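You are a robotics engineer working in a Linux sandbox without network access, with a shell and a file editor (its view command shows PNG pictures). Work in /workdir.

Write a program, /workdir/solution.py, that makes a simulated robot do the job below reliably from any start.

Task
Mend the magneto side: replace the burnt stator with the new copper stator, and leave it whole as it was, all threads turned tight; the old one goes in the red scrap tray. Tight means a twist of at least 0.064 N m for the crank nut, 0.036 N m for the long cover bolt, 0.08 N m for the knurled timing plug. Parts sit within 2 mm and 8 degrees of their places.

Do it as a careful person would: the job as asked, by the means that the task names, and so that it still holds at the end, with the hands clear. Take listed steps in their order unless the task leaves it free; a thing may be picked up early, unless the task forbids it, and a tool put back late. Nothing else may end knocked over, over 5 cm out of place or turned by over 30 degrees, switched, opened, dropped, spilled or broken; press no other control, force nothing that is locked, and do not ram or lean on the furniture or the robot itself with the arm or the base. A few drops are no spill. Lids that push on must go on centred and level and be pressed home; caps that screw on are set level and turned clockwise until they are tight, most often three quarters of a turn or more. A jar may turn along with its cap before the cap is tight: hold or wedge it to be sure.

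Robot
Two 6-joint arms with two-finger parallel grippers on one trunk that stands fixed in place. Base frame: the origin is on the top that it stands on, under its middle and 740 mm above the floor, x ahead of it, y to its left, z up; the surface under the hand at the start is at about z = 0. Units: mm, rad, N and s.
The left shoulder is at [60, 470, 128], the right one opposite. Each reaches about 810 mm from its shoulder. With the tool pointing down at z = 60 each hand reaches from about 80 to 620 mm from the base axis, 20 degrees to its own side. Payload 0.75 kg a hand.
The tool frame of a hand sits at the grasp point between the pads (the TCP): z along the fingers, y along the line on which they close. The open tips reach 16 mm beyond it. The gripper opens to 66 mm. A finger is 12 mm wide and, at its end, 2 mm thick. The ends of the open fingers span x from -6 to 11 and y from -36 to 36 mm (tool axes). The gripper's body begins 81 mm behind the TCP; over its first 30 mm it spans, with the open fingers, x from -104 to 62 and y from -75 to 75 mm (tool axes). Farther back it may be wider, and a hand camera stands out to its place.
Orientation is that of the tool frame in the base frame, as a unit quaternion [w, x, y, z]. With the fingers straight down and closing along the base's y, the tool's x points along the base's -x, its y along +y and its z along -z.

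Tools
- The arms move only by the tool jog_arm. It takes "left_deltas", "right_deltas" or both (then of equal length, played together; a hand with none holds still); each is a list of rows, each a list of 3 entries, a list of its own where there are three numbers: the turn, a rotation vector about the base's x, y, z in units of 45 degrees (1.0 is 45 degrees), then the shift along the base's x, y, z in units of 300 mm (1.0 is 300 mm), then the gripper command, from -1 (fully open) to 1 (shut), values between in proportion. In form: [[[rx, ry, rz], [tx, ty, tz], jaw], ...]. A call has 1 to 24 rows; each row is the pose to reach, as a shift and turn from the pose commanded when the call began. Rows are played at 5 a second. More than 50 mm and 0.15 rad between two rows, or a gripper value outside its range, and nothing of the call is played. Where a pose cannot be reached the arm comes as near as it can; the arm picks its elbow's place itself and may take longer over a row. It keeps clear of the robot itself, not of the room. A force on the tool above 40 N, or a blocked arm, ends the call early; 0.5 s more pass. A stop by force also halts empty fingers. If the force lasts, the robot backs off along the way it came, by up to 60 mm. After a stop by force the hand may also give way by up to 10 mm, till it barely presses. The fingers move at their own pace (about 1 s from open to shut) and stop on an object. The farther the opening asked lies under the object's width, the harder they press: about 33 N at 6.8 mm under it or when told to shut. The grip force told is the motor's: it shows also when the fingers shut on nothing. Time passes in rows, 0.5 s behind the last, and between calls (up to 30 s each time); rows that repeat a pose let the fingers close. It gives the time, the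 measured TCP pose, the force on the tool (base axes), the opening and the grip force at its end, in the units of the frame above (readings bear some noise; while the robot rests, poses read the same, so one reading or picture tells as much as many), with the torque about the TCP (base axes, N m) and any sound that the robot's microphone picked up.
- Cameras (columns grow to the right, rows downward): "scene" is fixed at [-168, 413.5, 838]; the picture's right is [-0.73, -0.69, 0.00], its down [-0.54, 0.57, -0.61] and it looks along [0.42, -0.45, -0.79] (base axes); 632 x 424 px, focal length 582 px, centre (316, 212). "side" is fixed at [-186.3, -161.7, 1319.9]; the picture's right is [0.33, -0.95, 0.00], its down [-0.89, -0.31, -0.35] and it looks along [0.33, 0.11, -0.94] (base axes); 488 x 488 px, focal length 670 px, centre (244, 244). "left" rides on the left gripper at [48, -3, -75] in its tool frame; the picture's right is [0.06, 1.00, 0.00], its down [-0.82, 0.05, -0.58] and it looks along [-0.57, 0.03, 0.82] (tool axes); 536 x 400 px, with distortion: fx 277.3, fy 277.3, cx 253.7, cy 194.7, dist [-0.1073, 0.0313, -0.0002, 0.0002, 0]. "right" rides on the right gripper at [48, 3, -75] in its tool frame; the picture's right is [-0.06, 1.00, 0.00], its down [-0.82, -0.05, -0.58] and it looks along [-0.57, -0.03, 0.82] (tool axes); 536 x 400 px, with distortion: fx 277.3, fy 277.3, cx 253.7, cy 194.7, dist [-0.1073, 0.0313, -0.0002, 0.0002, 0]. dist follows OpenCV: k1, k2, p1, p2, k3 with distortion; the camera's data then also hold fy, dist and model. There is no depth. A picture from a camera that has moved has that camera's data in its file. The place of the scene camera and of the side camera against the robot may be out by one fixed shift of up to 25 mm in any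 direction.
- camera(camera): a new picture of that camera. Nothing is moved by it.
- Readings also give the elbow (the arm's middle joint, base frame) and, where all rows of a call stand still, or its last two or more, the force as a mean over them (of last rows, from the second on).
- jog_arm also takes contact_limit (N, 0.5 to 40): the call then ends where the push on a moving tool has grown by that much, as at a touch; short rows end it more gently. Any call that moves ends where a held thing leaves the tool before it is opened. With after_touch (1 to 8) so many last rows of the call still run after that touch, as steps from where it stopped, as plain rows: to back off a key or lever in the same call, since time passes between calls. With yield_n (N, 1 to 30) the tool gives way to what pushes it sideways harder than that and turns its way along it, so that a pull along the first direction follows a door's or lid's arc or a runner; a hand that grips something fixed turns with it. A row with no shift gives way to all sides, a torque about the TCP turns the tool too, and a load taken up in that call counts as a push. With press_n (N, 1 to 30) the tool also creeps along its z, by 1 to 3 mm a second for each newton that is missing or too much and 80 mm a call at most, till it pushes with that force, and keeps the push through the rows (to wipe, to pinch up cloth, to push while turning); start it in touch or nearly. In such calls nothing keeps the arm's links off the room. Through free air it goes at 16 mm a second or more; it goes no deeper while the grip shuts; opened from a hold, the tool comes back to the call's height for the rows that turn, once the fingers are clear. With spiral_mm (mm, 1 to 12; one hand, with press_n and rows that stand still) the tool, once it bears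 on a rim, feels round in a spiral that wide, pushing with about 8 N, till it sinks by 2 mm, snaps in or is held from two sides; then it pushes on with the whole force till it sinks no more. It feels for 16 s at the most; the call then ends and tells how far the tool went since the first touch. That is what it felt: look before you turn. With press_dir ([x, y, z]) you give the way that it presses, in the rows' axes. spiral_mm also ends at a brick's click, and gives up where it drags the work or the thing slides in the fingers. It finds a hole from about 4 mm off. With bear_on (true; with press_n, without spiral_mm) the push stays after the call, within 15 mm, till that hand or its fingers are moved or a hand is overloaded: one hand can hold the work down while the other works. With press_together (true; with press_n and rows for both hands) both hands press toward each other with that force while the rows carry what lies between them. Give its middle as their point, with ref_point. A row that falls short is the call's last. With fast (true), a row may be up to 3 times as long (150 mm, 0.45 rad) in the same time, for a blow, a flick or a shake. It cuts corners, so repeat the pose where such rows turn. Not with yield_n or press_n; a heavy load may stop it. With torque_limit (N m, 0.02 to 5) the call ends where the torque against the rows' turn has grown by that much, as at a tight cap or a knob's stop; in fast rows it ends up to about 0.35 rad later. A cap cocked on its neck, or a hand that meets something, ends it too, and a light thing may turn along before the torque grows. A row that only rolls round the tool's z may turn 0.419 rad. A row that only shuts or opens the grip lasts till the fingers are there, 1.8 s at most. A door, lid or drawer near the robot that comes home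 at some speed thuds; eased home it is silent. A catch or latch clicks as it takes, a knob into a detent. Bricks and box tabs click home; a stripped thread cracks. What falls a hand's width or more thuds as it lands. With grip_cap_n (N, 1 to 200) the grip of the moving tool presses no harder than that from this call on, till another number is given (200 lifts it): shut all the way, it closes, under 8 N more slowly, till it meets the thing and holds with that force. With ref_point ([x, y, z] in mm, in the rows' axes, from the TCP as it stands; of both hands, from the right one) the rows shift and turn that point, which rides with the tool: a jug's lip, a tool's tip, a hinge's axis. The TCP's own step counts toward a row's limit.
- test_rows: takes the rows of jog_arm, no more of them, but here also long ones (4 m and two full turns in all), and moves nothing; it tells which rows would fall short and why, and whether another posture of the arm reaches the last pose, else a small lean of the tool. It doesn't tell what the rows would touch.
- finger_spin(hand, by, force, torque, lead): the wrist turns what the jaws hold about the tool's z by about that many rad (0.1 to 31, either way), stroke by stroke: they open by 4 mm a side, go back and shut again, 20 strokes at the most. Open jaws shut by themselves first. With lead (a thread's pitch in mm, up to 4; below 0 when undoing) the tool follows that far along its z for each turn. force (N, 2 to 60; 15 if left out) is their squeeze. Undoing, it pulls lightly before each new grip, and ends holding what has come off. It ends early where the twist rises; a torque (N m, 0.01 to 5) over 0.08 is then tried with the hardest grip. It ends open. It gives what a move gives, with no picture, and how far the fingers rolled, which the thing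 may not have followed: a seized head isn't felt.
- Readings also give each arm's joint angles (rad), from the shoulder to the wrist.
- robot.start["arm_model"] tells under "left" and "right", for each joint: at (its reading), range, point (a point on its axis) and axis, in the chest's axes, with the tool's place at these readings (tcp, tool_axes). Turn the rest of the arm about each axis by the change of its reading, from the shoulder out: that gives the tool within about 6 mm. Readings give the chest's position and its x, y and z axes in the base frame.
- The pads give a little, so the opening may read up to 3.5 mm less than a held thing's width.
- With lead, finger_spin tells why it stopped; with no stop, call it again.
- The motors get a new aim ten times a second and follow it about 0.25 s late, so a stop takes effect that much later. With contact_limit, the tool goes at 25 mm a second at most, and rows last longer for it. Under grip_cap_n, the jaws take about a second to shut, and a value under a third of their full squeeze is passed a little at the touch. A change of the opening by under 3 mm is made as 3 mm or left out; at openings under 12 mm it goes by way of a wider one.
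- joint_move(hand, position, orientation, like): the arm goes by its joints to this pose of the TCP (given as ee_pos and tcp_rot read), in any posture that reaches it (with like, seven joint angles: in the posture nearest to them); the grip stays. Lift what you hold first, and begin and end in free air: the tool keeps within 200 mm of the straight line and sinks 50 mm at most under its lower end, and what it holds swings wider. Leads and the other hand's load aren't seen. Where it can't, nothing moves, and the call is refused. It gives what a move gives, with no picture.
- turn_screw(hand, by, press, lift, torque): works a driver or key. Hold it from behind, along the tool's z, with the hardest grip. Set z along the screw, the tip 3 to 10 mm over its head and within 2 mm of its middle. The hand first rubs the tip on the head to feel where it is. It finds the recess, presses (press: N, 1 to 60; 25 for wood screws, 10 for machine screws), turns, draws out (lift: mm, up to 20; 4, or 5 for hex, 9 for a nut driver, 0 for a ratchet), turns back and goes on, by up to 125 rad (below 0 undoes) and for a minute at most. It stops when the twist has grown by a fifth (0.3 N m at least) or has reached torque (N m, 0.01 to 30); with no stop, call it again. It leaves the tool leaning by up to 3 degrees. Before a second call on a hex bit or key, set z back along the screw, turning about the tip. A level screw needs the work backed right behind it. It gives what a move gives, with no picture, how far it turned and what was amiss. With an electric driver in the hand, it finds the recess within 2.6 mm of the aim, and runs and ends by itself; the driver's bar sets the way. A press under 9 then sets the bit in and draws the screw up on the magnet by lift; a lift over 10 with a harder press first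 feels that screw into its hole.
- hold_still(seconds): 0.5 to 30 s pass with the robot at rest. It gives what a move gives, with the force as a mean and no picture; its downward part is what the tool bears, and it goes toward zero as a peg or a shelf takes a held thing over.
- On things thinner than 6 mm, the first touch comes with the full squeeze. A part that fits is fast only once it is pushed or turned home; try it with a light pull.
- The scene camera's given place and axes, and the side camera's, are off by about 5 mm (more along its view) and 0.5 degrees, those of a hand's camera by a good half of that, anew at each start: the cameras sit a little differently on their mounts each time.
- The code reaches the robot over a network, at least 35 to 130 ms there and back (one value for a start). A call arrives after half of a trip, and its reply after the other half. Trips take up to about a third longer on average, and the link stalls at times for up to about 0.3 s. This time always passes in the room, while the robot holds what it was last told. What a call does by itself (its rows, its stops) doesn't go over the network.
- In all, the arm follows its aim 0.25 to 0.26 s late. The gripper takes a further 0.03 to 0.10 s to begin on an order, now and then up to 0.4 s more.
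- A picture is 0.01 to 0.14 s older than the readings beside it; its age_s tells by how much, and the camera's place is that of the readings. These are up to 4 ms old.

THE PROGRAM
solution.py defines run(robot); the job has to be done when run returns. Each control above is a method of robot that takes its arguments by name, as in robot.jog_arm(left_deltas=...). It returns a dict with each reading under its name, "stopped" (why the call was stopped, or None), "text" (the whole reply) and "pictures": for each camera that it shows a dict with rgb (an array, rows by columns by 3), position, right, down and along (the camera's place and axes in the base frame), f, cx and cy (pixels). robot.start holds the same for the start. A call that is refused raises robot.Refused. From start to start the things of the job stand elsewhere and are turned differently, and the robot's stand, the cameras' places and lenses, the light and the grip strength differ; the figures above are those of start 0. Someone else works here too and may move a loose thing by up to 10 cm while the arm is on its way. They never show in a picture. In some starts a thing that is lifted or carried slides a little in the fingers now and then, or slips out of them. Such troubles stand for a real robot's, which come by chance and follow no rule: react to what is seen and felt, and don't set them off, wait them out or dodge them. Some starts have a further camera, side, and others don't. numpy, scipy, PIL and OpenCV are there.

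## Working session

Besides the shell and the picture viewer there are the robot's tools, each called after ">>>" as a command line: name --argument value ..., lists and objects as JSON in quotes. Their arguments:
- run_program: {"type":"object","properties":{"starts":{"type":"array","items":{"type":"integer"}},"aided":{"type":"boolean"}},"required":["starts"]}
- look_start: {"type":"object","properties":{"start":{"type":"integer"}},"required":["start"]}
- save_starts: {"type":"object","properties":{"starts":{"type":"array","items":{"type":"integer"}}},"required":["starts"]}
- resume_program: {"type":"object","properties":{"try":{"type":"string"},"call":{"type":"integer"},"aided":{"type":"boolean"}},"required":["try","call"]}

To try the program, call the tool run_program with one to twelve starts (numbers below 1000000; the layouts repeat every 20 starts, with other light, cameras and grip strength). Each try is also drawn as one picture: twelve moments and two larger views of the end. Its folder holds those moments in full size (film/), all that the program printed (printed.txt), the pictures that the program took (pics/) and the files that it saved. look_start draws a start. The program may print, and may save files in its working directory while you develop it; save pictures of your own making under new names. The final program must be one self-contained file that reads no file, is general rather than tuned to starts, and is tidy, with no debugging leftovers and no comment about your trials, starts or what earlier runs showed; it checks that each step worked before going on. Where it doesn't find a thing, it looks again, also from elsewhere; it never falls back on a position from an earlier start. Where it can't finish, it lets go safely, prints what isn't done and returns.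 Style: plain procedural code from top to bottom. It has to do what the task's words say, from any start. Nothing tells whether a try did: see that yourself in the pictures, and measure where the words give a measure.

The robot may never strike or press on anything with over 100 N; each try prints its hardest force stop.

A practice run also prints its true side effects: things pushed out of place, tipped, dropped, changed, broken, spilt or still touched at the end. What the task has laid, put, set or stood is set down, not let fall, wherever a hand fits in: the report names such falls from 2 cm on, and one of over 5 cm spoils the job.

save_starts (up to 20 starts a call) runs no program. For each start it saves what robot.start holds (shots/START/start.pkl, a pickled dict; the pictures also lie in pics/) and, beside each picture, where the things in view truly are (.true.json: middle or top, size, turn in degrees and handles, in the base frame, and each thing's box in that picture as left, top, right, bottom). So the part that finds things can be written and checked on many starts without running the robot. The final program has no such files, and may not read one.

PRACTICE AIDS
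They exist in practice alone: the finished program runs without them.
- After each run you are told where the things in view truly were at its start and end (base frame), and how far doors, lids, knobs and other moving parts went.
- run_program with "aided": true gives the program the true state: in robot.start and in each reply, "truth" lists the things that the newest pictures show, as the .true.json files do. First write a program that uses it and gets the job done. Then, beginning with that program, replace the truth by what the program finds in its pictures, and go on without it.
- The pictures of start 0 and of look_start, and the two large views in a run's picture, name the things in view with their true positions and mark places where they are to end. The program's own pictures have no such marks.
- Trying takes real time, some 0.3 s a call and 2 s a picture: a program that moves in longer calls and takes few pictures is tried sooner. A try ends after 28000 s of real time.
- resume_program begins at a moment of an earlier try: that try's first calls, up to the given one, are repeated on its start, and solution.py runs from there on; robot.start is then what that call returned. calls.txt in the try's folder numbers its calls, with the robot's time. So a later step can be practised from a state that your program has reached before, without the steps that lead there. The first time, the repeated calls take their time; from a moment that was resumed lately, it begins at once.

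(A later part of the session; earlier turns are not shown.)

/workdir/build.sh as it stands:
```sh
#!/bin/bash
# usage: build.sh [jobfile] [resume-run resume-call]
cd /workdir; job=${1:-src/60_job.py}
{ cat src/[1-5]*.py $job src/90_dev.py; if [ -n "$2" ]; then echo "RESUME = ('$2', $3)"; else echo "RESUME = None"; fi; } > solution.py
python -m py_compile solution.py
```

```bash
cd /workdir && cat src/60_job.py | grep -v "^ *note(\|: note("
```

```text
# ---------------------------------------------------------------- the job

TRAY_PATCHES = [(square(50, 8), RED, 1), (square(50, 8), BENCH, -1), (square(72, 20), RED, -1),
                (square(72, 20), BENCH, 1), *edge_patches(lambda eye: visible([square(62, 22)], eye))]


def spot_tray(shot, near, radius, step):
    """The likeliest place of the scrap tray in a picture, leaving out what a held stator hides."""
    if shot.arm.held:
        shot = without(shot, circle(44, -8, 16) + pose(shot.arm)[0])
    return search(shot, TRAY_PATCHES, near * FLAT, radius, step, np.arange(0, 90, 5) * DEG)[0]


def bench_view(shot):
    """What a picture tells of the bench: the tint and weight of each cell, the likeliest tray and new stator."""
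    shot.R, shot.t = lens_pose(shot.arm, shot.q, shot.arm.calibration)
    pixels, steepness = project(shot, GRID), shot.t[2] / np.linalg.norm(GRID - shot.t, axis=2)
    return Record(tint=sample(shot.tint, pixels), weight=sample(shot.clear, pixels) * np.float32(steepness ** 10),
                  tray=spot_tray(shot, shot.t, 280, 4),
                  copper=search(shot, COPPER_PATCHES, shot.t * FLAT, 280, 4, np.arange(0, 360, 10) * DEG)[0])


def look_round(views):
    """Add views of the bench to these until they show the tray and the new stator. Gives the places of both.

    With its wrist turned, a hand also sees what lies close to its shoulder.
    """
    for radius, least_score in ((240, 0.35), (320, 0.25)):
        for arm, angle, degrees in product(world.arms, (-1.5, 0), (70, 35, -30, 0)):
            overlook(arm, degrees, radius, angle)
            views.append(bench_view(shoot(arm, True)))
        map_bench(views)
        tray = max((view.tray for view in views), key=lambda guess: guess.score)
        copper = max((view.copper for view in views), key=lambda guess: guess.score)
        if tray.score > least_score + 0.15 and copper.score > least_score:
            return tray.t, copper.t
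    raise Stuck('the scrap tray or the copper stator was not found')


def survey(robot):
    """Calibrate the arms, map the bench, find the tray and the new stator and choose places for the parts."""
    begin(robot)
    find_engine(robot.start)
    for arm in world.arms:
        overlook(arm, 0)
    views, parts = [], world.parts
    for arm in world.arms:
        views += map(bench_view, calibrate(arm))
        overlook(arm, 0)
    tray, copper = look_round(views)
    world.tray = parts.burnt.spot = tray
    parts.copper.t = parts.copper.spot = copper
    parts.copper.placed = True
    world.room = np.minimum(world.room, around(tray) - 75)
    empty = np.where(around(copper) < 90, np.minimum(FROM_ENGINE, world.headroom), world.room)
    world.room = np.minimum(world.room, around(copper) - 45)
    choose_spots([parts.washer, parts.nut, parts.flywheel, parts.cover], [tray, copper])
    world.room = np.float32(empty)


def bolts_in_turn():
    """The bolts, with those first that the other arm than the one for the crank has to turn."""
    return sorted(BOLTS, key=lambda bolt: nearest_arm(bolt) is world.arm)


def undo_bolts(undone=0.0):
    """The loose bolts stay in their sleeves in the cover."""
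    for bolt in bolts_in_turn():
        arm = nearest_arm(bolt)
        unscrew(arm, BOLT, bolt, undone)
        rise(arm, -7)
        leave_head(arm, BOLT)


def take_off_cover():
    """The cover is carried by its timing plug."""
    put_aside(world.parts.cover)
    world.outline = open_engine_outline
    jaws(world.arm, 66)
    world.overviews = take_overviews()


def take_off_nut():
    arm, nut = world.arm, world.parts.nut
    unscrew(arm, NUT, CRANK)
    shut_on(arm, nut, choose_grip(arm, nut, [(np.eye(3), nut.spot)]))
    nut.mounted = False
    put_aside(nut)


def find_tray(arm):
    """Look for the tray anew, since it may have been moved."""
    for angle in (0, 2, -2):
        tray = spot_tray(look_at(arm, world.tray, 300, angle, CRANK), world.tray, 200, 2)
        if tray.score > (0.3 if arm.held else 0.5):
            world.tray = world.parts.burnt.spot = tray.t
            return
    raise Stuck('the scrap tray was not found')


def scrap_burnt_stator():
    """Pull the burnt stator off, set it down in the tray and see that it lies there."""
    arm, stator = nearest_arm(world.tray), world.parts.burnt

    def deliver():
        for _ in range(3):
            travel(arm, *tool_at(stator.grip, np.eye(3), world.tray, 32))
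            tray = spot_tray(shoot(arm), world.tray, 130, 2)
            if tray.score > 0.15 and span(tray.t - world.tray) < 22:
                break
            find_tray(arm)
        set_down(arm, world.tray + 4 * UP)
        rise(arm, 20)
        if not spot_part(shoot(arm), stator, [(world.tray + 4 * UP, 22)], False):
            raise Lost('the burnt stator does not lie in the tray')

    jaws(arm, 66)
    find_tray(arm)
    handle(arm, stator, (np.eye(3), world.tray), deliver)


def fit_copper_stator():
    """Set the copper stator on its place and press ever harder until it is heard to snap home."""
    stator = world.parts.copper
    arm = nearest_arm(stator.t)

    def deliver():
        world.snapped = False
        thread_on(arm, stator, 19, 1, 3)
        q = arm.q
        for newtons in (8, 12, 15, 18, 21, 24):
            if not world.snapped:
                press(arm, q, newtons)
        if not world.snapped:
            raise Stuck('the copper stator does not snap home')
        let_go_in_place(arm, stator)

    grip = choose_grip(arm, stator, [(np.eye(3), stator.seat)])
    jaws(arm, 66)
    travel(arm, *tool_at(grip, np.eye(3), stator.seat, 55))
    sight_engine(arm)
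    handle(arm, stator, (np.eye(3), stator.seat), deliver)


def let_go_in_place(arm, part):
    """Let go of a part on the engine and see that it sits in its place."""
    release(arm, part.opening)
    rise(arm, 45)
    jaws(arm, 66)
    if not is_seated(arm, part):
        raise Lost(f'the {part.name} does not sit in its place')
    part.R, part.t, part.mounted = np.eye(3), part.seat, True


def refit_flywheel():
    arm, flywheel = world.arm, world.parts.flywheel

    def deliver():
        thread_on(arm, flywheel, 33, 0, 3)
        let_go_in_place(arm, flywheel)

    handle(arm, flywheel, (np.eye(3), flywheel.seat), deliver)


def refit_washer():
    """The washer may catch on the thread, down which it slides once it is let go. A pinch shows it in place."""
    arm, washer = world.arm, world.parts.washer

    def deliver():
        thread_on(arm, washer, 18, 0, 14)
        release(arm, washer.opening)
        for height in (0.5, 1.3, -0.3, 2.1):
            go(arm, *tool_at(washer.grip, np.eye(3), washer.seat, height), height_within=0.7)
            jaws(arm, 0)
            there = washer.widths[0] < arm.width < washer.widths[1]
            jaws(arm, washer.opening)
            if there:
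                washer.t, washer.mounted = washer.seat, True
                return rise(arm, 40)
        raise Lost('the washer is not on the crank')

    handle(arm, washer, (np.eye(3), washer.seat), deliver)


def refit_nut():
    """Set the nut on its thread with the wrist at the start of a stroke, and do it up."""
    arm, nut = world.arm, world.parts.nut

    def deliver():
        if arm.width > 17.2:
            set_down(arm, nut.spot)
            raise Lost('the crank nut is not held by its flats')
        axes = upright(arm, CRANK, stroke_ends(arm, CRANK)[1]) @ nut.grip.R.T
        thread_on(arm, nut, 8.8, 0, 2.8, spin(heading(axes[:, 0])))
        release(arm, 24)
        tighten(arm, NUT, CRANK)

    handle(arm, nut, (np.eye(3), nut.seat), deliver)


def refit_cover():
    """The cover slides down its dowels by itself: held fast, it would fight its bolts as they enter their threads."""
    arm, cover = world.arm, world.parts.cover

    def deliver():
        thread_on(arm, cover, 12.5, 12.5, 3)
        jaws(arm, cover.opening)
        let_go_in_place(arm, cover)

    handle(arm, cover, (np.eye(3), cover.seat), deliver)
    world.outline = closed_engine_outline


def tighten_bolts():
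    for bolt in bolts_in_turn():
        come_over(nearest_arm(bolt), bolt + BOLT.z * UP)
        tighten(nearest_arm(bolt), BOLT, bolt)


def tighten_plug():
    come_over(world.arm, PLUG.z * UP)
    tighten(world.arm, PLUG, CRANK)


def stand_clear():
    """Set down what is still held, open the fingers and take both hands away."""
    for arm in world.arms:
        if arm.held and span(pose(arm)[0]) > 20:
            p, R = tool_at(arm.held.grip, np.eye(3), arm.held.spot)
            travel(arm, p + 25 * UP, R)
            lower(arm, p, R, 14)
        release(arm, max(arm.width, 40))
        if pose(arm)[0][2] < 180:
            rise(arm, 40)
        park(arm)


def run(robot):
    world.parts = parts = make_parts()
    steps = [('survey the bench', lambda: survey(robot)),
             ('undo the cover bolts', undo_bolts),
             ('take off the cover', take_off_cover),
             ('take off the crank nut', take_off_nut),
             ('take off the washer', lambda: put_aside(parts.washer)),
             ('take off the flywheel', lambda: put_aside(parts.flywheel)),
             ('put the burnt stator in the scrap tray', scrap_burnt_stator),
             ('fit the copper stator', fit_copper_stator),
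             ('refit the flywheel', refit_flywheel),
             ('refit the washer', refit_washer),
             ('refit and tighten the crank nut', refit_nut),
             ('refit the cover', refit_cover),
             ('tighten the cover bolts', tighten_bolts),
             ('tighten the timing plug', tighten_plug)]
    done = 0
    try:
        for name, step in steps:
            step()
            done += 1
        print('The stator is replaced and the engine is whole again.')
    except Exception as trouble:
        print(f'Stopped because {trouble}. Not done:', '; '.join(name for name, _ in steps[done:]))
    try:
        if done:
            stand_clear()
    except (Stuck, Lost, robot.Refused) as trouble:
        print(f'The hands are not clear, because {trouble}.')
```

```bash
cd /workdir && sed -n 1,12p runs/083_start2045/calls.txt | cut -c1-220; grep -n "finger_spin" runs/083_start2045/calls.txt | cut -c1-260 | tail -20; grep -c . runs/083_start2045/calls.txt
```

```text
1 0.8 s joint_move
2 1.6 s joint_move
3 3.9 s joint_move
4 4.7 s joint_move
5 6.8 s joint_move
6 6.9 s camera
7 8.8 s joint_move
8 8.9 s camera
9 12.6 s joint_move
10 12.7 s camera
11 15.8 s joint_move
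12 15.8 s camera
880
```

```bash
cd /workdir && cp solution.py /tmp/final_083.py && cp -r src /tmp/src_083 && ./build.sh && wc -l solution.py && free -m | head -2
```

```text
2024 solution.py
               total        used        free      shared  buff/cache   available
Mem:            3984         405        3482          13         359        3578
```

>>> run_program --starts '[2045,560,561,562,563,565,567,568,571,573]' --aided true

```text
start 2045: the program ran to its end; ended at 1752 s after 1072 calls; force stops 0; side effects: none; picture: runs/084_start2045/film.png
truly, at the start (base frame, mm): small sprocket middle [270.0, -72.0, 69.0], turned -90.0 degrees; domed magneto cover middle [244.0, 69.0, 94.0], turned -90.0 degrees; neutral switch middle [200.0, -65.0, 64.0], turned -90.0 degrees; copper stator middle [102.0, -146.0, 8.0], turned 169.0 degrees; sprocket collar middle [270.0, -72.0, 81.0], turned -90.0 degrees; long cover bolt middle [316.0, 22.0, 88.0], turned -90.0 degrees; long cover bolt middle [242.0, 140.0, 88.0], turned -90.0 degrees; long cover bolt middle [177.0, 18.0, 88.0], turned -90.0 degrees; knurled timing plug middle [245.0, 60.0, 130.0], turned -90.0 degrees; mag scrap top [214.0, 325.0, 4.0], turned -75.0 degrees; leaflet middle [459.0, 62.0, 133.0], turned -93.0 degrees; red scrap tray middle [214.0, 325.0, 11.0], turned -75.0 degrees
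truly, at the end (base frame, mm): small sprocket middle [270.0, -72.0, 69.0], turned -90.0 degrees; domed magneto cover middle [245.0, 69.0, 94.0], turned -90.0 degrees; neutral switch middle [200.0, -65.0, 64.0], turned -90.0 degrees; copper stator middle [245.0, 60.0, 66.0], turned -90.0 degrees; sprocket collar middle [270.0, -72.0, 81.0], turned -90.0 degrees; long cover bolt middle [316.0, 22.0, 88.0], turned 68.0 degrees; long cover bolt middle [242.0, 140.0, 88.0], turned 82.0 degrees; long cover bolt middle [177.0, 18.0, 88.0], turned 72.0 degrees; knurled timing plug middle [246.0, 60.0, 130.0], turned -90.0 degrees; burnt stator middle [215.0, 328.0, 12.0], turned -89.0 degrees; mag scrap top [214.0, 325.0, 4.0], turned -75.0 degrees; red scrap tray middle [214.0, 325.0, 11.0], turned -75.0 degrees
Trying again, because the washer left the fingers.
The stator is replaced and the engine is whole again.

start 560: the program ran to its end; ended at 1574 s after 961 calls; force stops 0; side effects: none; picture: runs/084_start560/film.png
truly, at the start (base frame, mm): small sprocket middle [270.0, -72.0, 69.0], turned -90.0 degrees; domed magneto cover middle [244.0, 69.0, 94.0], turned -90.0 degrees; neutral switch middle [200.0, -65.0, 64.0], turned -90.0 degrees; copper stator middle [178.0, -263.0, 8.0], turned -18.0 degrees; sprocket collar middle [270.0, -72.0, 81.0], turned -90.0 degrees; long cover bolt middle [316.0, 23.0, 88.0], turned -90.0 degrees; long cover bolt middle [242.0, 140.0, 88.0], turned -90.0 degrees; long cover bolt middle [177.0, 18.0, 88.0], turned -90.0 degrees; knurled timing plug middle [245.0, 60.0, 130.0], turned -90.0 degrees; mag scrap top [314.0, 249.0, 4.0], turned -108.0 degrees; red scrap tray middle [314.0,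 249.0, 11.0], turned -108.0 degrees; leaflet middle [530.0, -85.0, 133.0], turned -80.0 degrees
truly, at the end (base frame, mm): small sprocket middle [270.0, -72.0, 69.0], turned -90.0 degrees; domed magneto cover middle [244.0, 69.0, 94.0], turned -90.0 degrees; neutral switch middle [200.0, -65.0, 64.0], turned -90.0 degrees; copper stator middle [245.0, 60.0, 66.0], turned -90.0 degrees; sprocket collar middle [270.0, -72.0, 81.0], turned -90.0 degrees; long cover bolt middle [316.0, 23.0, 88.0], turned 93.0 degrees; long cover bolt middle [242.0, 140.0, 88.0], turned 81.0 degrees; long cover bolt middle [177.0, 18.0, 88.0], turned 17.0 degrees; knurled timing plug middle [245.0, 60.0, 130.0], turned -90.0 degrees; burnt stator middle [318.0, 248.0, 12.0], turned -90.0 degrees; mag scrap top [314.0, 249.0, 4.0], turned -108.0 degrees; red scrap tray middle [314.0, 249.0, 11.0], turned -108.0 degrees
The stator is replaced and the engine is whole again.

start 561: the program ran to its end; ended at 1510 s after 928 calls; force stops 0; side effects: none; picture: runs/084_start561/film.png
truly, at the start (base frame, mm): small sprocket middle [270.0, -72.0, 69.0], turned -90.0 degrees; domed magneto cover middle [244.0, 69.0, 94.0], turned -90.0 degrees; neutral switch middle [200.0, -65.0, 64.0], turned -90.0 degrees; copper stator middle [101.0, -218.0, 8.0], turned -178.0 degrees; sprocket collar middle [270.0, -72.0, 81.0], turned -90.0 degrees; long cover bolt middle [316.0, 23.0, 88.0], turned -90.0 degrees; long cover bolt middle [242.0, 140.0, 88.0], turned -90.0 degrees; long cover bolt middle [177.0, 18.0, 88.0], turned -90.0 degrees; knurled timing plug middle [245.0, 60.0, 130.0], turned -90.0 degrees; mag scrap top [315.0, 306.0, 4.0], turned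 -82.0 degrees; leaflet middle [475.0, -77.0, 133.0], turned -83.0 degrees; red scrap tray middle [315.0, 306.0, 11.0], turned -82.0 degrees
truly, at the end (base frame, mm): small sprocket middle [270.0, -72.0, 69.0], turned -90.0 degrees; domed magneto cover middle [244.0, 68.0, 94.0], turned -90.0 degrees; neutral switch middle [200.0, -65.0, 64.0], turned -90.0 degrees; copper stator middle [245.0, 60.0, 66.0], turned -90.0 degrees; sprocket collar middle [270.0, -72.0, 81.0], turned -90.0 degrees; long cover bolt middle [316.0, 23.0, 88.0], turned 85.0 degrees; long cover bolt middle [242.0, 140.0, 88.0], turned 85.0 degrees; long cover bolt middle [177.0, 18.0, 88.0], turned 65.0 degrees; knurled timing plug middle [245.0, 60.0, 130.0], turned -90.0 degrees; mag scrap top [315.0, 306.0, 4.0], turned -82.0 degrees; red scrap tray middle [315.0, 306.0, 11.0], turned -82.0 degrees
The stator is replaced and the engine is whole again.

start 562: the program ran to its end; ended at 1533 s after 928 calls; force stops 0; side effects: none; picture: runs/084_start562/film.png
truly, at the start (base frame, mm): small sprocket middle [220.0, -122.0, 69.0], turned -90.0 degrees; domed magneto cover middle [194.0, 19.0, 94.0], turned -90.0 degrees; neutral switch middle [150.0, -115.0, 64.0], turned -90.0 degrees; copper stator middle [107.0, -226.0, 8.0], turned 70.0 degrees; sprocket collar middle [220.0, -122.0, 81.0], turned -90.0 degrees; long cover bolt middle [266.0, -27.0, 88.0], turned -90.0 degrees; long cover bolt middle [192.0, 90.0, 88.0], turned -90.0 degrees; long cover bolt middle [127.0, -32.0, 88.0], turned -90.0 degrees; knurled timing plug middle [195.0, 10.0, 130.0], turned -90.0 degrees; mag scrap top [226.0, 229.0, 4.0], turned -86.0 degrees; leaflet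 middle [446.0, -118.0, 133.0], turned -87.0 degrees; red scrap tray middle [226.0, 229.0, 11.0], turned -86.0 degrees
truly, at the end (base frame, mm): small sprocket middle [220.0, -122.0, 69.0], turned -90.0 degrees; domed magneto cover middle [195.0, 19.0, 94.0], turned -90.0 degrees; neutral switch middle [150.0, -115.0, 64.0], turned -90.0 degrees; copper stator middle [195.0, 10.0, 66.0], turned -90.0 degrees; sprocket collar middle [220.0, -122.0, 81.0], turned -90.0 degrees; long cover bolt middle [266.0, -27.0, 88.0], turned 92.0 degrees; long cover bolt middle [192.0, 90.0, 88.0], turned 104.0 degrees; long cover bolt middle [127.0, -32.0, 88.0], turned -52.0 degrees; knurled timing plug middle [196.0, 10.0, 130.0], turned -90.0 degrees; burnt stator middle [228.0, 224.0, 12.0], turned -90.0 degrees; mag scrap top [226.0, 229.0, 4.0], turned -86.0 degrees; red scrap tray middle [226.0, 229.0, 11.0], turned -86.0 degrees; leaflet middle [446.0, -118.0, 133.0], turned -87.0 degrees
The stator is replaced and the engine is whole again.

start 563: the program ran to its end; ended at 1577 s after 973 calls; force stops 0; side effects: none; picture: runs/084_start563/film.png
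truly, at the start (base frame, mm): small sprocket middle [270.0, -172.0, 69.0], turned -90.0 degrees; domed magneto cover middle [244.0, -31.0, 94.0], turned -90.0 degrees; neutral switch middle [200.0, -165.0, 64.0], turned -90.0 degrees; copper stator middle [111.0, -219.0, 8.0], turned -3.0 degrees; sprocket collar middle [270.0, -172.0, 81.0], turned -90.0 degrees; long cover bolt middle [316.0, -78.0, 88.0], turned -90.0 degrees; long cover bolt middle [242.0, 40.0, 88.0], turned -90.0 degrees; long cover bolt middle [177.0, -82.0, 88.0], turned -90.0 degrees; knurled timing plug middle [245.0, -40.0, 130.0], turned -90.0 degrees; mag scrap top [278.0, 171.0, 4.0], turned -60.0 degrees; red scrap tray middle [278.0, 171.0, 11.0], turned -60.0 degrees; leaflet middle [545.0, -41.0, 133.0], turned -84.0 degrees
truly, at the end (base frame, mm): small sprocket middle [270.0, -172.0, 69.0], turned -90.0 degrees; domed magneto cover middle [244.0, -31.0, 94.0], turned -90.0 degrees; neutral switch middle [200.0, -165.0, 64.0], turned -90.0 degrees; copper stator middle [245.0, -40.0, 66.0], turned -90.0 degrees; sprocket collar middle [270.0, -172.0, 81.0], turned -90.0 degrees; long cover bolt middle [316.0, -78.0, 88.0], turned 25.0 degrees; long cover bolt middle [242.0, 40.0, 88.0], turned 79.0 degrees; long cover bolt middle [177.0, -82.0, 88.0], turned 104.0 degrees; knurled timing plug middle [245.0, -39.0, 130.0], turned -90.0 degrees; burnt stator middle [280.0, 174.0, 12.0], turned -90.0 degrees; mag scrap top [278.0, 171.0, 4.0], turned -60.0 degrees; red scrap tray middle [278.0, 171.0, 11.0], turned -60.0 degrees
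The stator is replaced and the engine is whole again.

start 565: the program ran to its end; ended at 1513 s after 899 calls; force stops 0; side effects: none; picture: runs/084_start565/film.png
truly, at the start (base frame, mm): small sprocket middle [270.0, -72.0, 69.0], turned -90.0 degrees; domed magneto cover middle [244.0, 69.0, 94.0], turned -90.0 degrees; neutral switch middle [200.0, -65.0, 64.0], turned -90.0 degrees; copper stator middle [102.0, -146.0, 8.0], turned 169.0 degrees; sprocket collar middle [270.0, -72.0, 81.0], turned -90.0 degrees; long cover bolt middle [316.0, 23.0, 88.0], turned -90.0 degrees; long cover bolt middle [242.0, 140.0, 88.0], turned -90.0 degrees; long cover bolt middle [177.0, 18.0, 88.0], turned -90.0 degrees; knurled timing plug middle [245.0, 60.0, 130.0], turned -90.0 degrees; mag scrap top [214.0, 325.0, 4.0], turned -75.0 degrees; leaflet middle [459.0, 62.0, 133.0], turned -93.0 degrees; red scrap tray middle [214.0, 325.0, 11.0], turned -75.0 degrees
truly, at the end (base frame, mm): small sprocket middle [270.0, -72.0, 69.0], turned -90.0 degrees; domed magneto cover middle [244.0, 69.0, 94.0], turned -90.0 degrees; neutral switch middle [200.0, -65.0, 64.0], turned -90.0 degrees; copper stator middle [245.0, 60.0, 66.0], turned -90.0 degrees; sprocket collar middle [270.0, -72.0, 81.0], turned -90.0 degrees; long cover bolt middle [316.0, 23.0, 88.0], turned -8.0 degrees; long cover bolt middle [242.0, 140.0, 88.0], turned 85.0 degrees; long cover bolt middle [177.0, 18.0, 88.0], turned 107.0 degrees; knurled timing plug middle [245.0, 61.0, 130.0], turned -90.0 degrees; burnt stator middle [216.0, 325.0, 12.0], turned -88.0 degrees; mag scrap top [214.0, 325.0, 4.0], turned -75.0 degrees; red scrap tray middle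 [214.0, 325.0, 11.0], turned -75.0 degrees
The stator is replaced and the engine is whole again.

start 567: the program ran to its end; ended at 1604 s after 936 calls; force stops 0; side effects: none; picture: runs/084_start567/film.png
truly, at the start (base frame, mm): small sprocket middle [220.0, -172.0, 69.0], turned -90.0 degrees; domed magneto cover middle [194.0, -31.0, 94.0], turned -90.0 degrees; neutral switch middle [150.0, -165.0, 64.0], turned -90.0 degrees; copper stator middle [25.0, -202.0, 8.0], turned -13.0 degrees; sprocket collar middle [220.0, -172.0, 81.0], turned -90.0 degrees; long cover bolt middle [266.0, -77.0, 88.0], turned -90.0 degrees; long cover bolt middle [192.0, 40.0, 88.0], turned -90.0 degrees; long cover bolt middle [127.0, -82.0, 88.0], turned -90.0 degrees; knurled timing plug middle [195.0, -40.0, 130.0], turned -90.0 degrees; mag scrap top [225.0, 133.0, 4.0], turned -171.0 degrees; red scrap tray middle [225.0, 133.0, 11.0], turned -171.0 degrees; leaflet middle [494.0, -103.0, 133.0], turned -91.0 degrees
truly, at the end (base frame, mm): small sprocket middle [220.0, -172.0, 69.0], turned -90.0 degrees; domed magneto cover middle [194.0, -31.0, 94.0], turned -90.0 degrees; neutral switch middle [150.0, -165.0, 64.0], turned -90.0 degrees; copper stator middle [195.0, -40.0, 66.0], turned -90.0 degrees; sprocket collar middle [220.0, -172.0, 81.0], turned -90.0 degrees; long cover bolt middle [266.0, -77.0, 88.0], turned 98.0 degrees; long cover bolt middle [192.0, 40.0, 88.0], turned 37.0 degrees; long cover bolt middle [127.0, -82.0, 88.0], turned 137.0 degrees; knurled timing plug middle [195.0, -40.0, 130.0], turned -90.0 degrees; burnt stator middle [231.0, 134.0, 12.0], turned -90.0 degrees; mag scrap top [225.0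, 133.0, 4.0], turned -171.0 degrees
Trying again, because the flywheel left the fingers.
The stator is replaced and the engine is whole again.

start 568: the program ran to its end; ended at 1533 s after 903 calls; force stops 0; side effects: none; picture: runs/084_start568/film.png
truly, at the start (base frame, mm): small sprocket middle [270.0, -72.0, 69.0], turned -90.0 degrees; domed magneto cover middle [244.0, 69.0, 94.0], turned -90.0 degrees; neutral switch middle [200.0, -65.0, 64.0], turned -90.0 degrees; copper stator middle [159.0, -247.0, 8.0], turned 62.0 degrees; sprocket collar middle [270.0, -72.0, 81.0], turned -90.0 degrees; long cover bolt middle [316.0, 23.0, 88.0], turned -90.0 degrees; long cover bolt middle [242.0, 140.0, 88.0], turned -90.0 degrees; long cover bolt middle [177.0, 18.0, 88.0], turned -90.0 degrees; knurled timing plug middle [245.0, 60.0, 130.0], turned -90.0 degrees; mag scrap top [311.0, 272.0, 4.0], turned -89.0 degrees; leaflet middle [498.0, 0.0, 133.0], turned -90.0 degrees; red scrap tray middle [311.0, 272.0, 11.0], turned -89.0 degrees
truly, at the end (base frame, mm): small sprocket middle [270.0, -72.0, 69.0], turned -90.0 degrees; domed magneto cover middle [243.0, 68.0, 94.0], turned -90.0 degrees; neutral switch middle [200.0, -65.0, 64.0], turned -90.0 degrees; copper stator middle [245.0, 60.0, 66.0], turned -90.0 degrees; sprocket collar middle [270.0, -72.0, 81.0], turned -90.0 degrees; long cover bolt middle [316.0, 23.0, 88.0], turned 87.0 degrees; long cover bolt middle [242.0, 140.0, 88.0], turned 89.0 degrees; long cover bolt middle [177.0, 18.0, 88.0], turned 74.0 degrees; knurled timing plug middle [244.0, 60.0, 130.0], turned -90.0 degrees; burnt stator middle [318.0, 272.0, 12.0], turned -88.0 degrees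; mag scrap top [311.0, 272.0, 4.0], turned -89.0 degrees; red scrap tray middle [311.0, 272.0, 11.0], turned -89.0 degrees
The stator is replaced and the engine is whole again.

start 571: the program ran to its end; ended at 1900 s after 1178 calls; force stops 1, the hardest at 40 N; side effects: none; picture: runs/084_start571/film.png
truly, at the start (base frame, mm): small sprocket middle [220.0, -122.0, 69.0], turned -90.0 degrees; domed magneto cover middle [194.0, 19.0, 94.0], turned -90.0 degrees; neutral switch middle [150.0, -115.0, 64.0], turned -90.0 degrees; copper stator middle [113.0, -267.0, 8.0], turned -42.0 degrees; sprocket collar middle [220.0, -122.0, 81.0], turned -90.0 degrees; long cover bolt middle [266.0, -27.0, 88.0], turned -90.0 degrees; long cover bolt middle [192.0, 90.0, 88.0], turned -90.0 degrees; long cover bolt middle [127.0, -32.0, 88.0], turned -90.0 degrees; knurled timing plug middle [195.0, 10.0, 130.0], turned -90.0 degrees; mag scrap top [115.0, 236.0, 4.0], turned -104.0 degrees; leaflet middle [449.0, 65.0, 133.0], turned -86.0 degrees; red scrap tray middle [115.0, 236.0, 11.0], turned -104.0 degrees
truly, at the end (base frame, mm): small sprocket middle [220.0, -122.0, 69.0], turned -90.0 degrees; domed magneto cover middle [194.0, 18.0, 94.0], turned -90.0 degrees; neutral switch middle [150.0, -115.0, 64.0], turned -90.0 degrees; copper stator middle [195.0, 10.0, 66.0], turned -90.0 degrees; sprocket collar middle [220.0, -122.0, 81.0], turned -90.0 degrees; long cover bolt middle [266.0, -27.0, 88.0], turned 110.0 degrees; long cover bolt middle [192.0, 90.0, 88.0], turned 77.0 degrees; long cover bolt middle [127.0, -32.0, 88.0], turned -102.0 degrees; knurled timing plug middle [195.0, 10.0, 130.0], turned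 -90.0 degrees; burnt stator middle [118.0, 234.0, 12.0], turned -89.0 degrees; mag scrap top [115.0, 236.0, 4.0], turned -104.0 degrees; red scrap tray middle [115.0, 236.0, 11.0], turned -104.0 degrees
The stator is replaced and the engine is whole again.

start 573: the program ran to its end; ended at 1757 s after 1077 calls; force stops 0; side effects: none; picture: runs/084_start573/film.png
truly, at the start (base frame, mm): small sprocket middle [220.0, -122.0, 69.0], turned -90.0 degrees; domed magneto cover middle [194.0, 19.0, 94.0], turned -90.0 degrees; neutral switch middle [150.0, -115.0, 64.0], turned -90.0 degrees; copper stator middle [139.0, -290.0, 8.0], turned -44.0 degrees; sprocket collar middle [220.0, -122.0, 81.0], turned -90.0 degrees; long cover bolt middle [266.0, -27.0, 88.0], turned -90.0 degrees; long cover bolt middle [192.0, 90.0, 88.0], turned -90.0 degrees; long cover bolt middle [127.0, -32.0, 88.0], turned -90.0 degrees; knurled timing plug middle [195.0, 10.0, 130.0], turned -90.0 degrees; mag scrap top [283.0, 243.0, 4.0], turned -87.0 degrees; leaflet middle [444.0, -108.0, 133.0], turned -77.0 degrees; red scrap tray middle [283.0, 243.0, 11.0], turned -87.0 degrees
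truly, at the end (base frame, mm): small sprocket middle [220.0, -122.0, 69.0], turned -90.0 degrees; domed magneto cover middle [194.0, 18.0, 94.0], turned -90.0 degrees; neutral switch middle [150.0, -115.0, 64.0], turned -90.0 degrees; copper stator middle [195.0, 10.0, 66.0], turned -90.0 degrees; sprocket collar middle [220.0, -122.0, 81.0], turned -90.0 degrees; long cover bolt middle [266.0, -27.0, 88.0], turned 84.0 degrees; long cover bolt middle [192.0, 90.0, 88.0], turned 78.0 degrees; long cover bolt middle [127.0, -32.0, 88.0], turned -83.0 degrees; knurled timing plug middle [194.0, 10.0, 130.0], turned -90.0 degrees; burnt stator middle [282.0, 244.0, 12.0], turned -92.0 degrees; mag scrap top [283.0, 243.0, 4.0], turned -87.0 degrees; red scrap tray middle [283.0, 243.0, 11.0], turned -87.0 degrees
The stator is replaced and the engine is whole again.
```

```bash
cd /workdir; for d in runs/084_*; do echo "== $d"; grep "LOST\|STOP\|MISS\|STUCK\|REFUSED\|out of reach\|thud" $d/log.txt | cut -c1-200 | head -8; done; echo; grep -n "burnt" runs/084_start561/log.txt | cut -c1-200 | tail -6
```

```text
== runs/084_start2045
[361 632] STOP stopped in row 7 (left hand): the held thing left the tool; the commanded pose is now the measured one
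[361 632] heard: thud
[362 633] LOST the washer left the fingers [-162.39   57.88  134.29] T[-140, 17, 2] y89 t180
== runs/084_start560
== runs/084_start561
== runs/084_start562
== runs/084_start563
[931 1526] STOP stopped in row 5 (right hand): the held thing left the tool; the commanded pose is now the measured one
== runs/084_start565
== runs/084_start567
[409 726] STOP stopped in row 6 (right hand): the held thing left the tool; the commanded pose is now the measured one
[410 727] LOST the flywheel left the fingers [ 191.36 -379.71   62.67] T[192, -382, 19] y0 t0
[831 1429] STOP stopped in row 4 (right hand): the held thing left the tool; the commanded pose is now the measured one
== runs/084_start568
== runs/084_start571
[199 331] STOP stopped in row 3 (right hand): the force on the tool passed its limit at 40 N (the readings are from after the
== runs/084_start573

48:[430 716] == put the burnt stator in the scrap tray
51:[443 738] shut burnt stator 56.6 [-3.17 -2.91 79.41] T[0, 0, 66] y0 t0
53:[446 742] lifted burnt stator [ -2.7   -2.49 137.08] T[0, 1, 124] y0 t2
55:[456 756] down burnt stator -0.1 T[72, 246, 12] y0 t0
56:[461 760]  guess burnt stator [ 74.12 246.05   3.97] 2.3 t 0 0.82 0.82 177 True
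```

View /workdir/runs/084_start561/film.png

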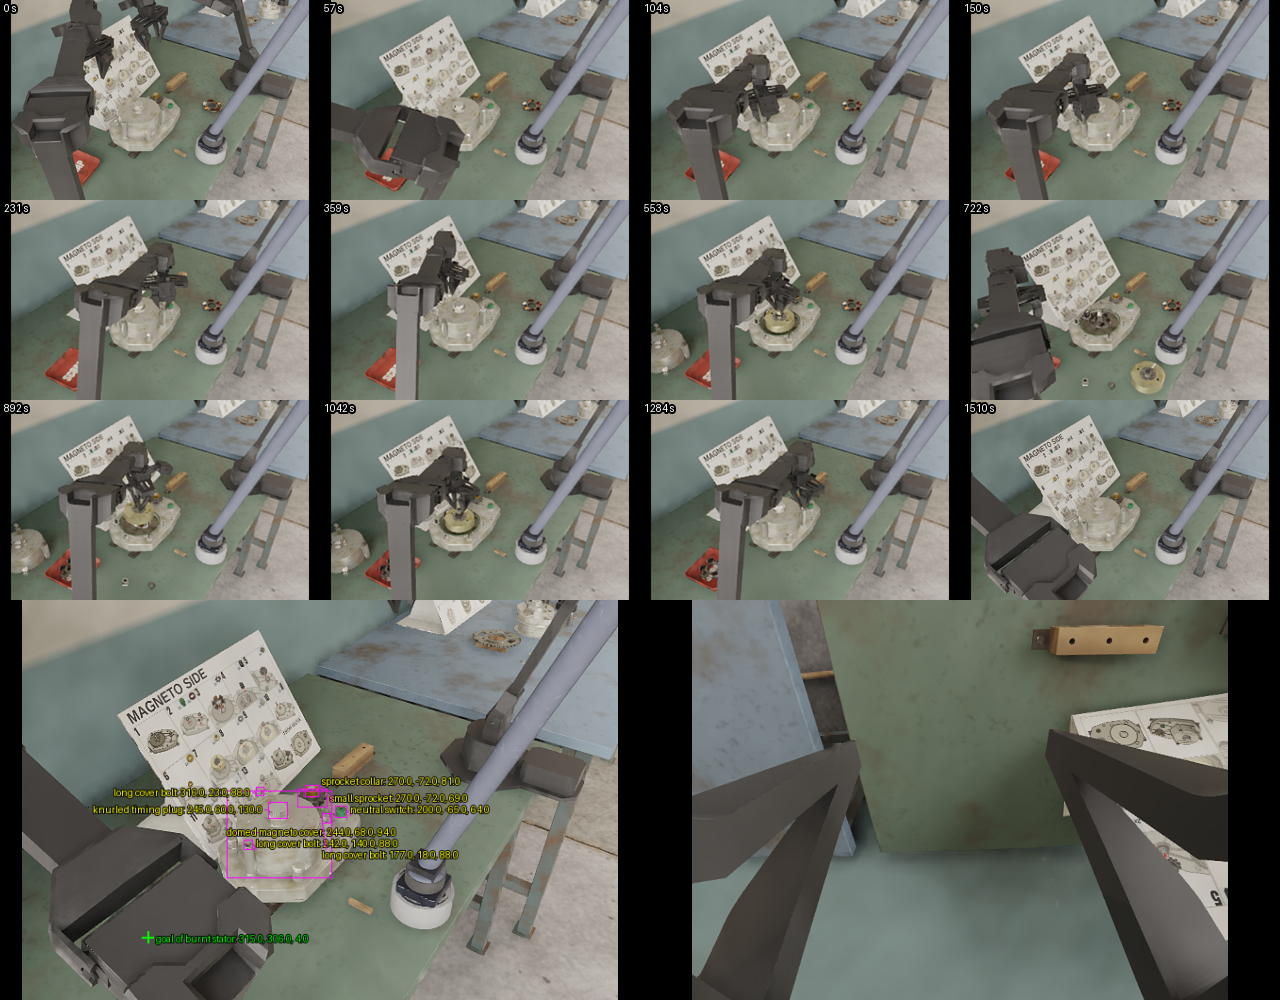

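```bash
cd /workdir && awk -F'[][ ]' '$2>=150 && $2<=290' runs/084_start571/log.txt | cut -c1-230 | head -40; echo; sed -n 188,204p runs/084_start571/calls.txt; grep "==" runs/084_start571/log.txt;  grep "==" runs/084_start573/log.txt
```

```text
[198 329] pull cover bolt 7.2 7.2 8.8 T[71, -37, 88] y0 t0 T[-3, 80, 94] y174 t0 T[-67, -43, 102] y-3 t1
[199 331] STOP stopped in row 3 (right hand): the force on the tool passed its limit at 40 N (the readings are from after the
[206 339] sight right 8 65 0.86 [-0.07  0.37  0.14] [0.2  0.05 0.05]
[254 434] pull cover bolt 7.7 7.3 8.8 T[71, -37, 101] y-108 t1 T[-3, 80, 94] y174 t0 T[-68, -43, 94] y-3 t0
[258 440] == take off the cover
[262 446] sight right 9 138 0.88 [ 0.5  -0.22 -0.18] [-0.05 -0.   -0.13]
[276 465] shut cover 27.7 [  1.68  -0.26 145.09] T[0, 9, 94] y0 t0
[280 476] lifted cover [  2.14  -0.59 215.8 ] T[0, 9, 164] y0 t0
[287 487] down cover 0.6 T[165, -468, 34] y1 t0

188 311.6 s jog_arm
189 314.2 s jog_arm
190 315.6 s jog_arm
191 316.9 s jog_arm
192 319.5 s jog_arm
193 320.5 s jog_arm
194 323.1 s jog_arm
195 324.5 s jog_arm
196 325.5 s jog_arm
197 328.1 s jog_arm
198 329.3 s jog_arm
199 330.8 s jog_arm
200 331.6 s joint_move
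201 332.6 s jog_arm
202 334.2 s jog_arm
203 335.5 s jog_arm
204 336.9 s jog_arm
[0 0] == survey the bench
[66 85] == undo the cover bolts
[258 440] == take off the cover
[310 539] == take off the crank nut
[378 666] == take off the washer
[403 701] == take off the flywheel
[432 742] == put the burnt stator in the scrap tray
[475 805] == fit the copper stator
[531 887] == refit the flywheel
[570 937] == refit the washer
[626 1011] == refit and tighten the crank nut
[732 1188] == refit the cover
[762 1227] == tighten the cover bolts
[1156 1872] == tighten the timing plug
[0 0] == survey the bench
[66 83] == undo the cover bolts
[258 439] == take off the cover
[304 528] == take off the crank nut
[368 648] == take off the washer
[402 695] == take off the flywheel
[426 730] == put the burnt stator in the scrap tray
[458 776] == fit the copper stator
[512 857] == refit the flywheel
[552 909] == refit the washer
[607 981] == refit and tighten the crank nut
[714 1158] == refit the cover
[757 1216] == tighten the cover bolts
[1055 1728] == tighten the timing plug
```

```bash
cd /workdir && cat src/90_dev.py | head -60; grep -n "note(" src/55_threads.py
```

```text
# ==== development only
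import pickle, sys, os, traceback, zlib
np.set_printoptions(precision=2, suppress=True, linewidth=200)
DEV = Record(calls=0, truth=None, clock=0, out=None, last=None)
def note(*a):
    print('[%d %.0f]' % (DEV.calls, DEV.clock), *[round(float(x), 2) if isinstance(x, (float, np.floating)) else x for x in a], file=DEV.out, flush=True)
def dev_load(folder):
    out = []
    with open(folder + '/rec.pkl', 'rb') as f:
        while True:
            try: out.append(pickle.load(f))
            except EOFError: return out
class DevEnd(BaseException): pass
class DevRobot:
    def __init__(self, robot, resume=None):
        self.robot = robot; self.old = dev_load('/workdir/runs/' + resume[0])[:resume[1] + 1] if resume else []
        self.Refused = robot.Refused if robot else type('Refused', (Exception,), {})
        self.f = open('rec.pkl', 'wb') if robot else None
        self.start = self.old[0][2] if resume else robot.start
        DEV.calls = 0; DEV.truth = self.start.get('truth'); DEV.crank = ([np.array(t['centre']) * FLAT for t in DEV.truth or [] if 'plug' in t['name']] + [None])[0]
        if robot: pickle.dump(('start', {}, self.start), self.f)
    def __getattr__(self, name):
        def f(**k):
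            DEV.calls += 1
            if DEV.calls < len(self.old):
                n, k, r = self.old[DEV.calls]
                if n != name: raise RuntimeError('replay differs at %d: %s for %s' % (DEV.calls, name, n))
            elif self.robot is None: raise DevEnd()
            else:
                try: r = getattr(self.robot, name)(**k)
                except self.Refused as e: r = {'refused': str(e)}
            if self.f: pickle.dump((name, k, r), self.f); self.f.flush()
            if 'refused' in r: note('REFUSED', name, r['refused']); raise self.Refused(r['refused'])
            DEV.truth = r.get('truth', DEV.truth); DEV.clock = r.get('clock', DEV.clock); DEV.last = r
            if r.get('stopped') and 'torque' not in r['stopped']: note('STOP', r['stopped'][:110])
            for l in r['text'].split('\n'):
                if 'heard' in l or 'out of reach' in l or 'leant' in l: note(l[:150])
            return r
        return f
def true(name):
    if DEV.crank is None: return ''
    return ' '.join('T%s y%d t%d' % (np.round(np.array(t['centre']) - DEV.crank).astype(int).tolist(), wrap(t['yaw'] + 90, 360), t['tilt']) for t in DEV.truth or [] if name.split()[-1] in t['name'] and name.split()[0] in t['name'] and 'centre' in t and not (name == 'cover' and 'bolt' in t['name']))
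real_run = run
def run(robot):
    DEV.out = open('log.txt', 'w')
    try: real_run(DevRobot(robot, RESUME))
    except Exception: traceback.print_exc(file=DEV.out); print('CRASH', traceback.format_exc()[-300:])
45:        note('MISS', kind.name, arm.width, pose(arm)[0], at)
73:            note('pull', kind.name, round(undone, 1), round(pose(arm)[0][2] - z, 1), arm.width, true(kind.name))
85:        note(' twist', round(twist, 2), DEV.last[arm.name + '_moment'][2], arm.width, arm.q[5] / DEG)
105:            note('tight', kind.name, 'left', round(left, 1), true(kind.name))
```

```bash
cd /workdir && for f in runs/0[678]*_start*/log.txt; do grep -B1 -H "passed its limit" $f | cut -c1-150; done 2>/dev/null | grep -v "^--" | sed 's/\/log.txt//; s/runs\///' | head -60
```

```text
064_start500-[705 1189]  hold cover [ 0.52 -0.41  0.16] [0.31 0.54 0.4 ] 0.84 0.44 T[-2, 9, 142] y0 t1
064_start500:[711 1194] STOP stopped in row 3 (left hand): the force on the tool passed its limit at 40 N (the readings are from after th
075_start513-[253 429] pull cover bolt 7.7 7.5 8.8 T[71, -37, 94] y-172 t0 T[-2, 79, 102] y176 t0 T[-68, -42, 94] y-30 t0
075_start513:[255 431] STOP stopped in row 1 (left hand): the force on the tool passed its limit at 40 N (the readings are from after the
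076_start523-[592 954]  again [0.48 0.43 0.05] 1.0 t 0 0.95 0.95
076_start523:[598 962] STOP stopped in row 1 (right hand): the force on the tool passed its limit at 40 N (the readings are from after th
080_start549-[471 824] heard: pop
080_start549:[473 827] STOP stopped in row 5 (left hand): the force on the tool passed its limit at 54 N (the readings are from after the
080_start559-[675 1053] MISS crank nut 9.2 [  0.46   1.8  123.67] [  0.23   1.99 123.4 ]
080_start559:[676 1054] STOP stopped in row 3 (left hand): the force on the tool passed its limit at 47 N (the readings are from after th
080_start559-[689 1071] MISS crank nut 9.2 [  0.73   2.4  121.94] [  0.23   1.99 122.4 ]
080_start559:[690 1072] STOP stopped in row 3 (left hand): the force on the tool passed its limit at 50 N (the readings are from after th
080_start559-[701 1087] MISS crank nut 9.2 [  0.76   1.83 121.1 ] [  0.23   1.99 121.4 ]
080_start559:[702 1088] STOP stopped in row 3 (left hand): the force on the tool passed its limit at 46 N (the readings are from after th
080_start559-[713 1102] MISS crank nut 9.2 [  0.81   2.48 120.29] [  0.23   1.99 120.4 ]
080_start559:[714 1103] STOP stopped in row 3 (left hand): the force on the tool passed its limit at 50 N (the readings are from after th
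082_start559-[675 1053] MISS crank nut 9.2 [  0.46   1.8  123.67] [  0.23   1.99 123.4 ]
082_start559:[676 1054] STOP stopped in row 3 (left hand): the force on the tool passed its limit at 47 N (the readings are from after th
084_start571-[198 329] pull cover bolt 7.2 7.2 8.8 T[71, -37, 88] y0 t0 T[-3, 80, 94] y174 t0 T[-67, -43, 102] y-3 t1
084_start571:[199 331] STOP stopped in row 3 (right hand): the force on the tool passed its limit at 40 N (the readings are from after th
```

```bash
cd /workdir && awk -F'[][ ]' '$2>=760' runs/084_start571/log.txt | grep -v twist | cut -c1-200 | head -20; awk '$1>=900 && $1<=960 {printf "%s:%s ", $2, $4}' runs/084_start571/calls.txt; echo; grep -h "tight " runs/084_*/log.txt | grep -o "tight [a-z ]* left [-0-9.]*" | awk '{print $2,$3,$NF}' | sort | awk '{k=$1" "$2; a[k]=a[k]" "$3} END{for(k in a) print k":"a[k]}'
```

```text
[762 1227]  lies cover [ 0.3  -0.47 -0.23] [-0.09 -0.21 -0.1 ] 0.89 0.67 T[-1, 8, 94] y0 t0
[762 1227] == tighten the cover bolts
[767 1236] sight left 9 134 0.84 [-0.34  0.55  0.44] [ 0.01  0.06 -0.14]
[890 1441] tight cover bolt left 0.3 T[71, -37, 94] y-133 t0 T[-3, 80, 88] y167 t0 T[-68, -42, 94] y-6 t0
[899 1457] sight right 14 110 0.86 [-0.48  0.07  0.12] [ 0.31 -0.14  0.41]
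[1087 1741] tight cover bolt left 0.6 T[71, -37, 94] y-133 t0 T[-3, 80, 88] y167 t0 T[-68, -42, 88] y-12 t0
[1094 1749] sight right 15 63 0.82 [0.43 0.11 0.24] [-0.04  0.02 -0.24]
[1153 1869] tight cover bolt left 0.3 T[71, -37, 88] y-160 t0 T[-3, 80, 88] y167 t0 T[-68, -42, 88] y-12 t0
[1156 1872] == tighten the timing plug
[1160 1876] sight right 16 103 0.96 [ 0.14 -0.21 -0.25] [0.05 0.02 0.24]
[1171 1889] tight timing plug left 0.0 T[0, 0, 130] y0 t0
1458.7:jog_arm 1460.1:jog_arm 1461.3:jog_arm 1462.7:jog_arm 1464.1:jog_arm 1465.5:jog_arm 1466.9:jog_arm 1468.3:jog_arm 1469.7:jog_arm 1471.1:jog_arm 1472.5:jog_arm 1473.9:jog_arm 1475.3:jog_arm 1476.9:jog_arm 1478.3:jog_arm 1479.5:jog_arm 1480.9:jog_arm 1482.3:jog_arm 1483.7:jog_arm 1485.1:jog_arm 1486.5:jog_arm 1487.9:jog_arm 1489.3:jog_arm 1490.7:jog_arm 1492.2:jog_arm 1493.5:jog_arm 1495.0:jog_arm 1496.4:jog_arm 1497.6:jog_arm 1499.0:jog_arm 1500.4:jog_arm 1501.8:jog_arm 1503.2:jog_arm 1504.6:jog_arm 1506.0:jog_arm 1507.4:jog_arm 1508.8:jog_arm 1510.2:jog_arm 1511.6:jog_arm 1513.0:jog_arm 1514.5:jog_arm 1515.8:jog_arm 1519.2:jog_arm 1520.2:jog_arm 1522.8:jog_arm 1524.2:jog_arm 1525.6:jog_arm 1527.0:jog_arm 1528.4:jog_arm 1529.8:jog_arm 1531.2:jog_arm 1532.6:jog_arm 1534.0:jog_arm 1535.4:jog_arm 1536.8:jog_arm 1538.2:jog_arm 1539.6:jog_arm 1541.3:jog_arm 1543.9:jog_arm 1544.9:jog_arm 1547.5:jog_arm 
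cover bolt: -0.2 -0.2 0.0 0.1 0.2 0.2 0.2 0.2 0.2 0.2 0.3 0.3 0.3 0.3 0.3 0.3 0.3 0.3 0.3 0.3 0.3 0.3 0.3 0.3 0.3 0.3 0.4 0.5 0.6 0.8
crank nut: -0.3 -0.5 -0.5 -0.5 -0.5 -0.5 -0.5 -0.5 -0.5 -0.7
timing plug: 0.0 0.0 0.0 0.0 0.0 0.0 0.0 0.0 0.0 0.0
```

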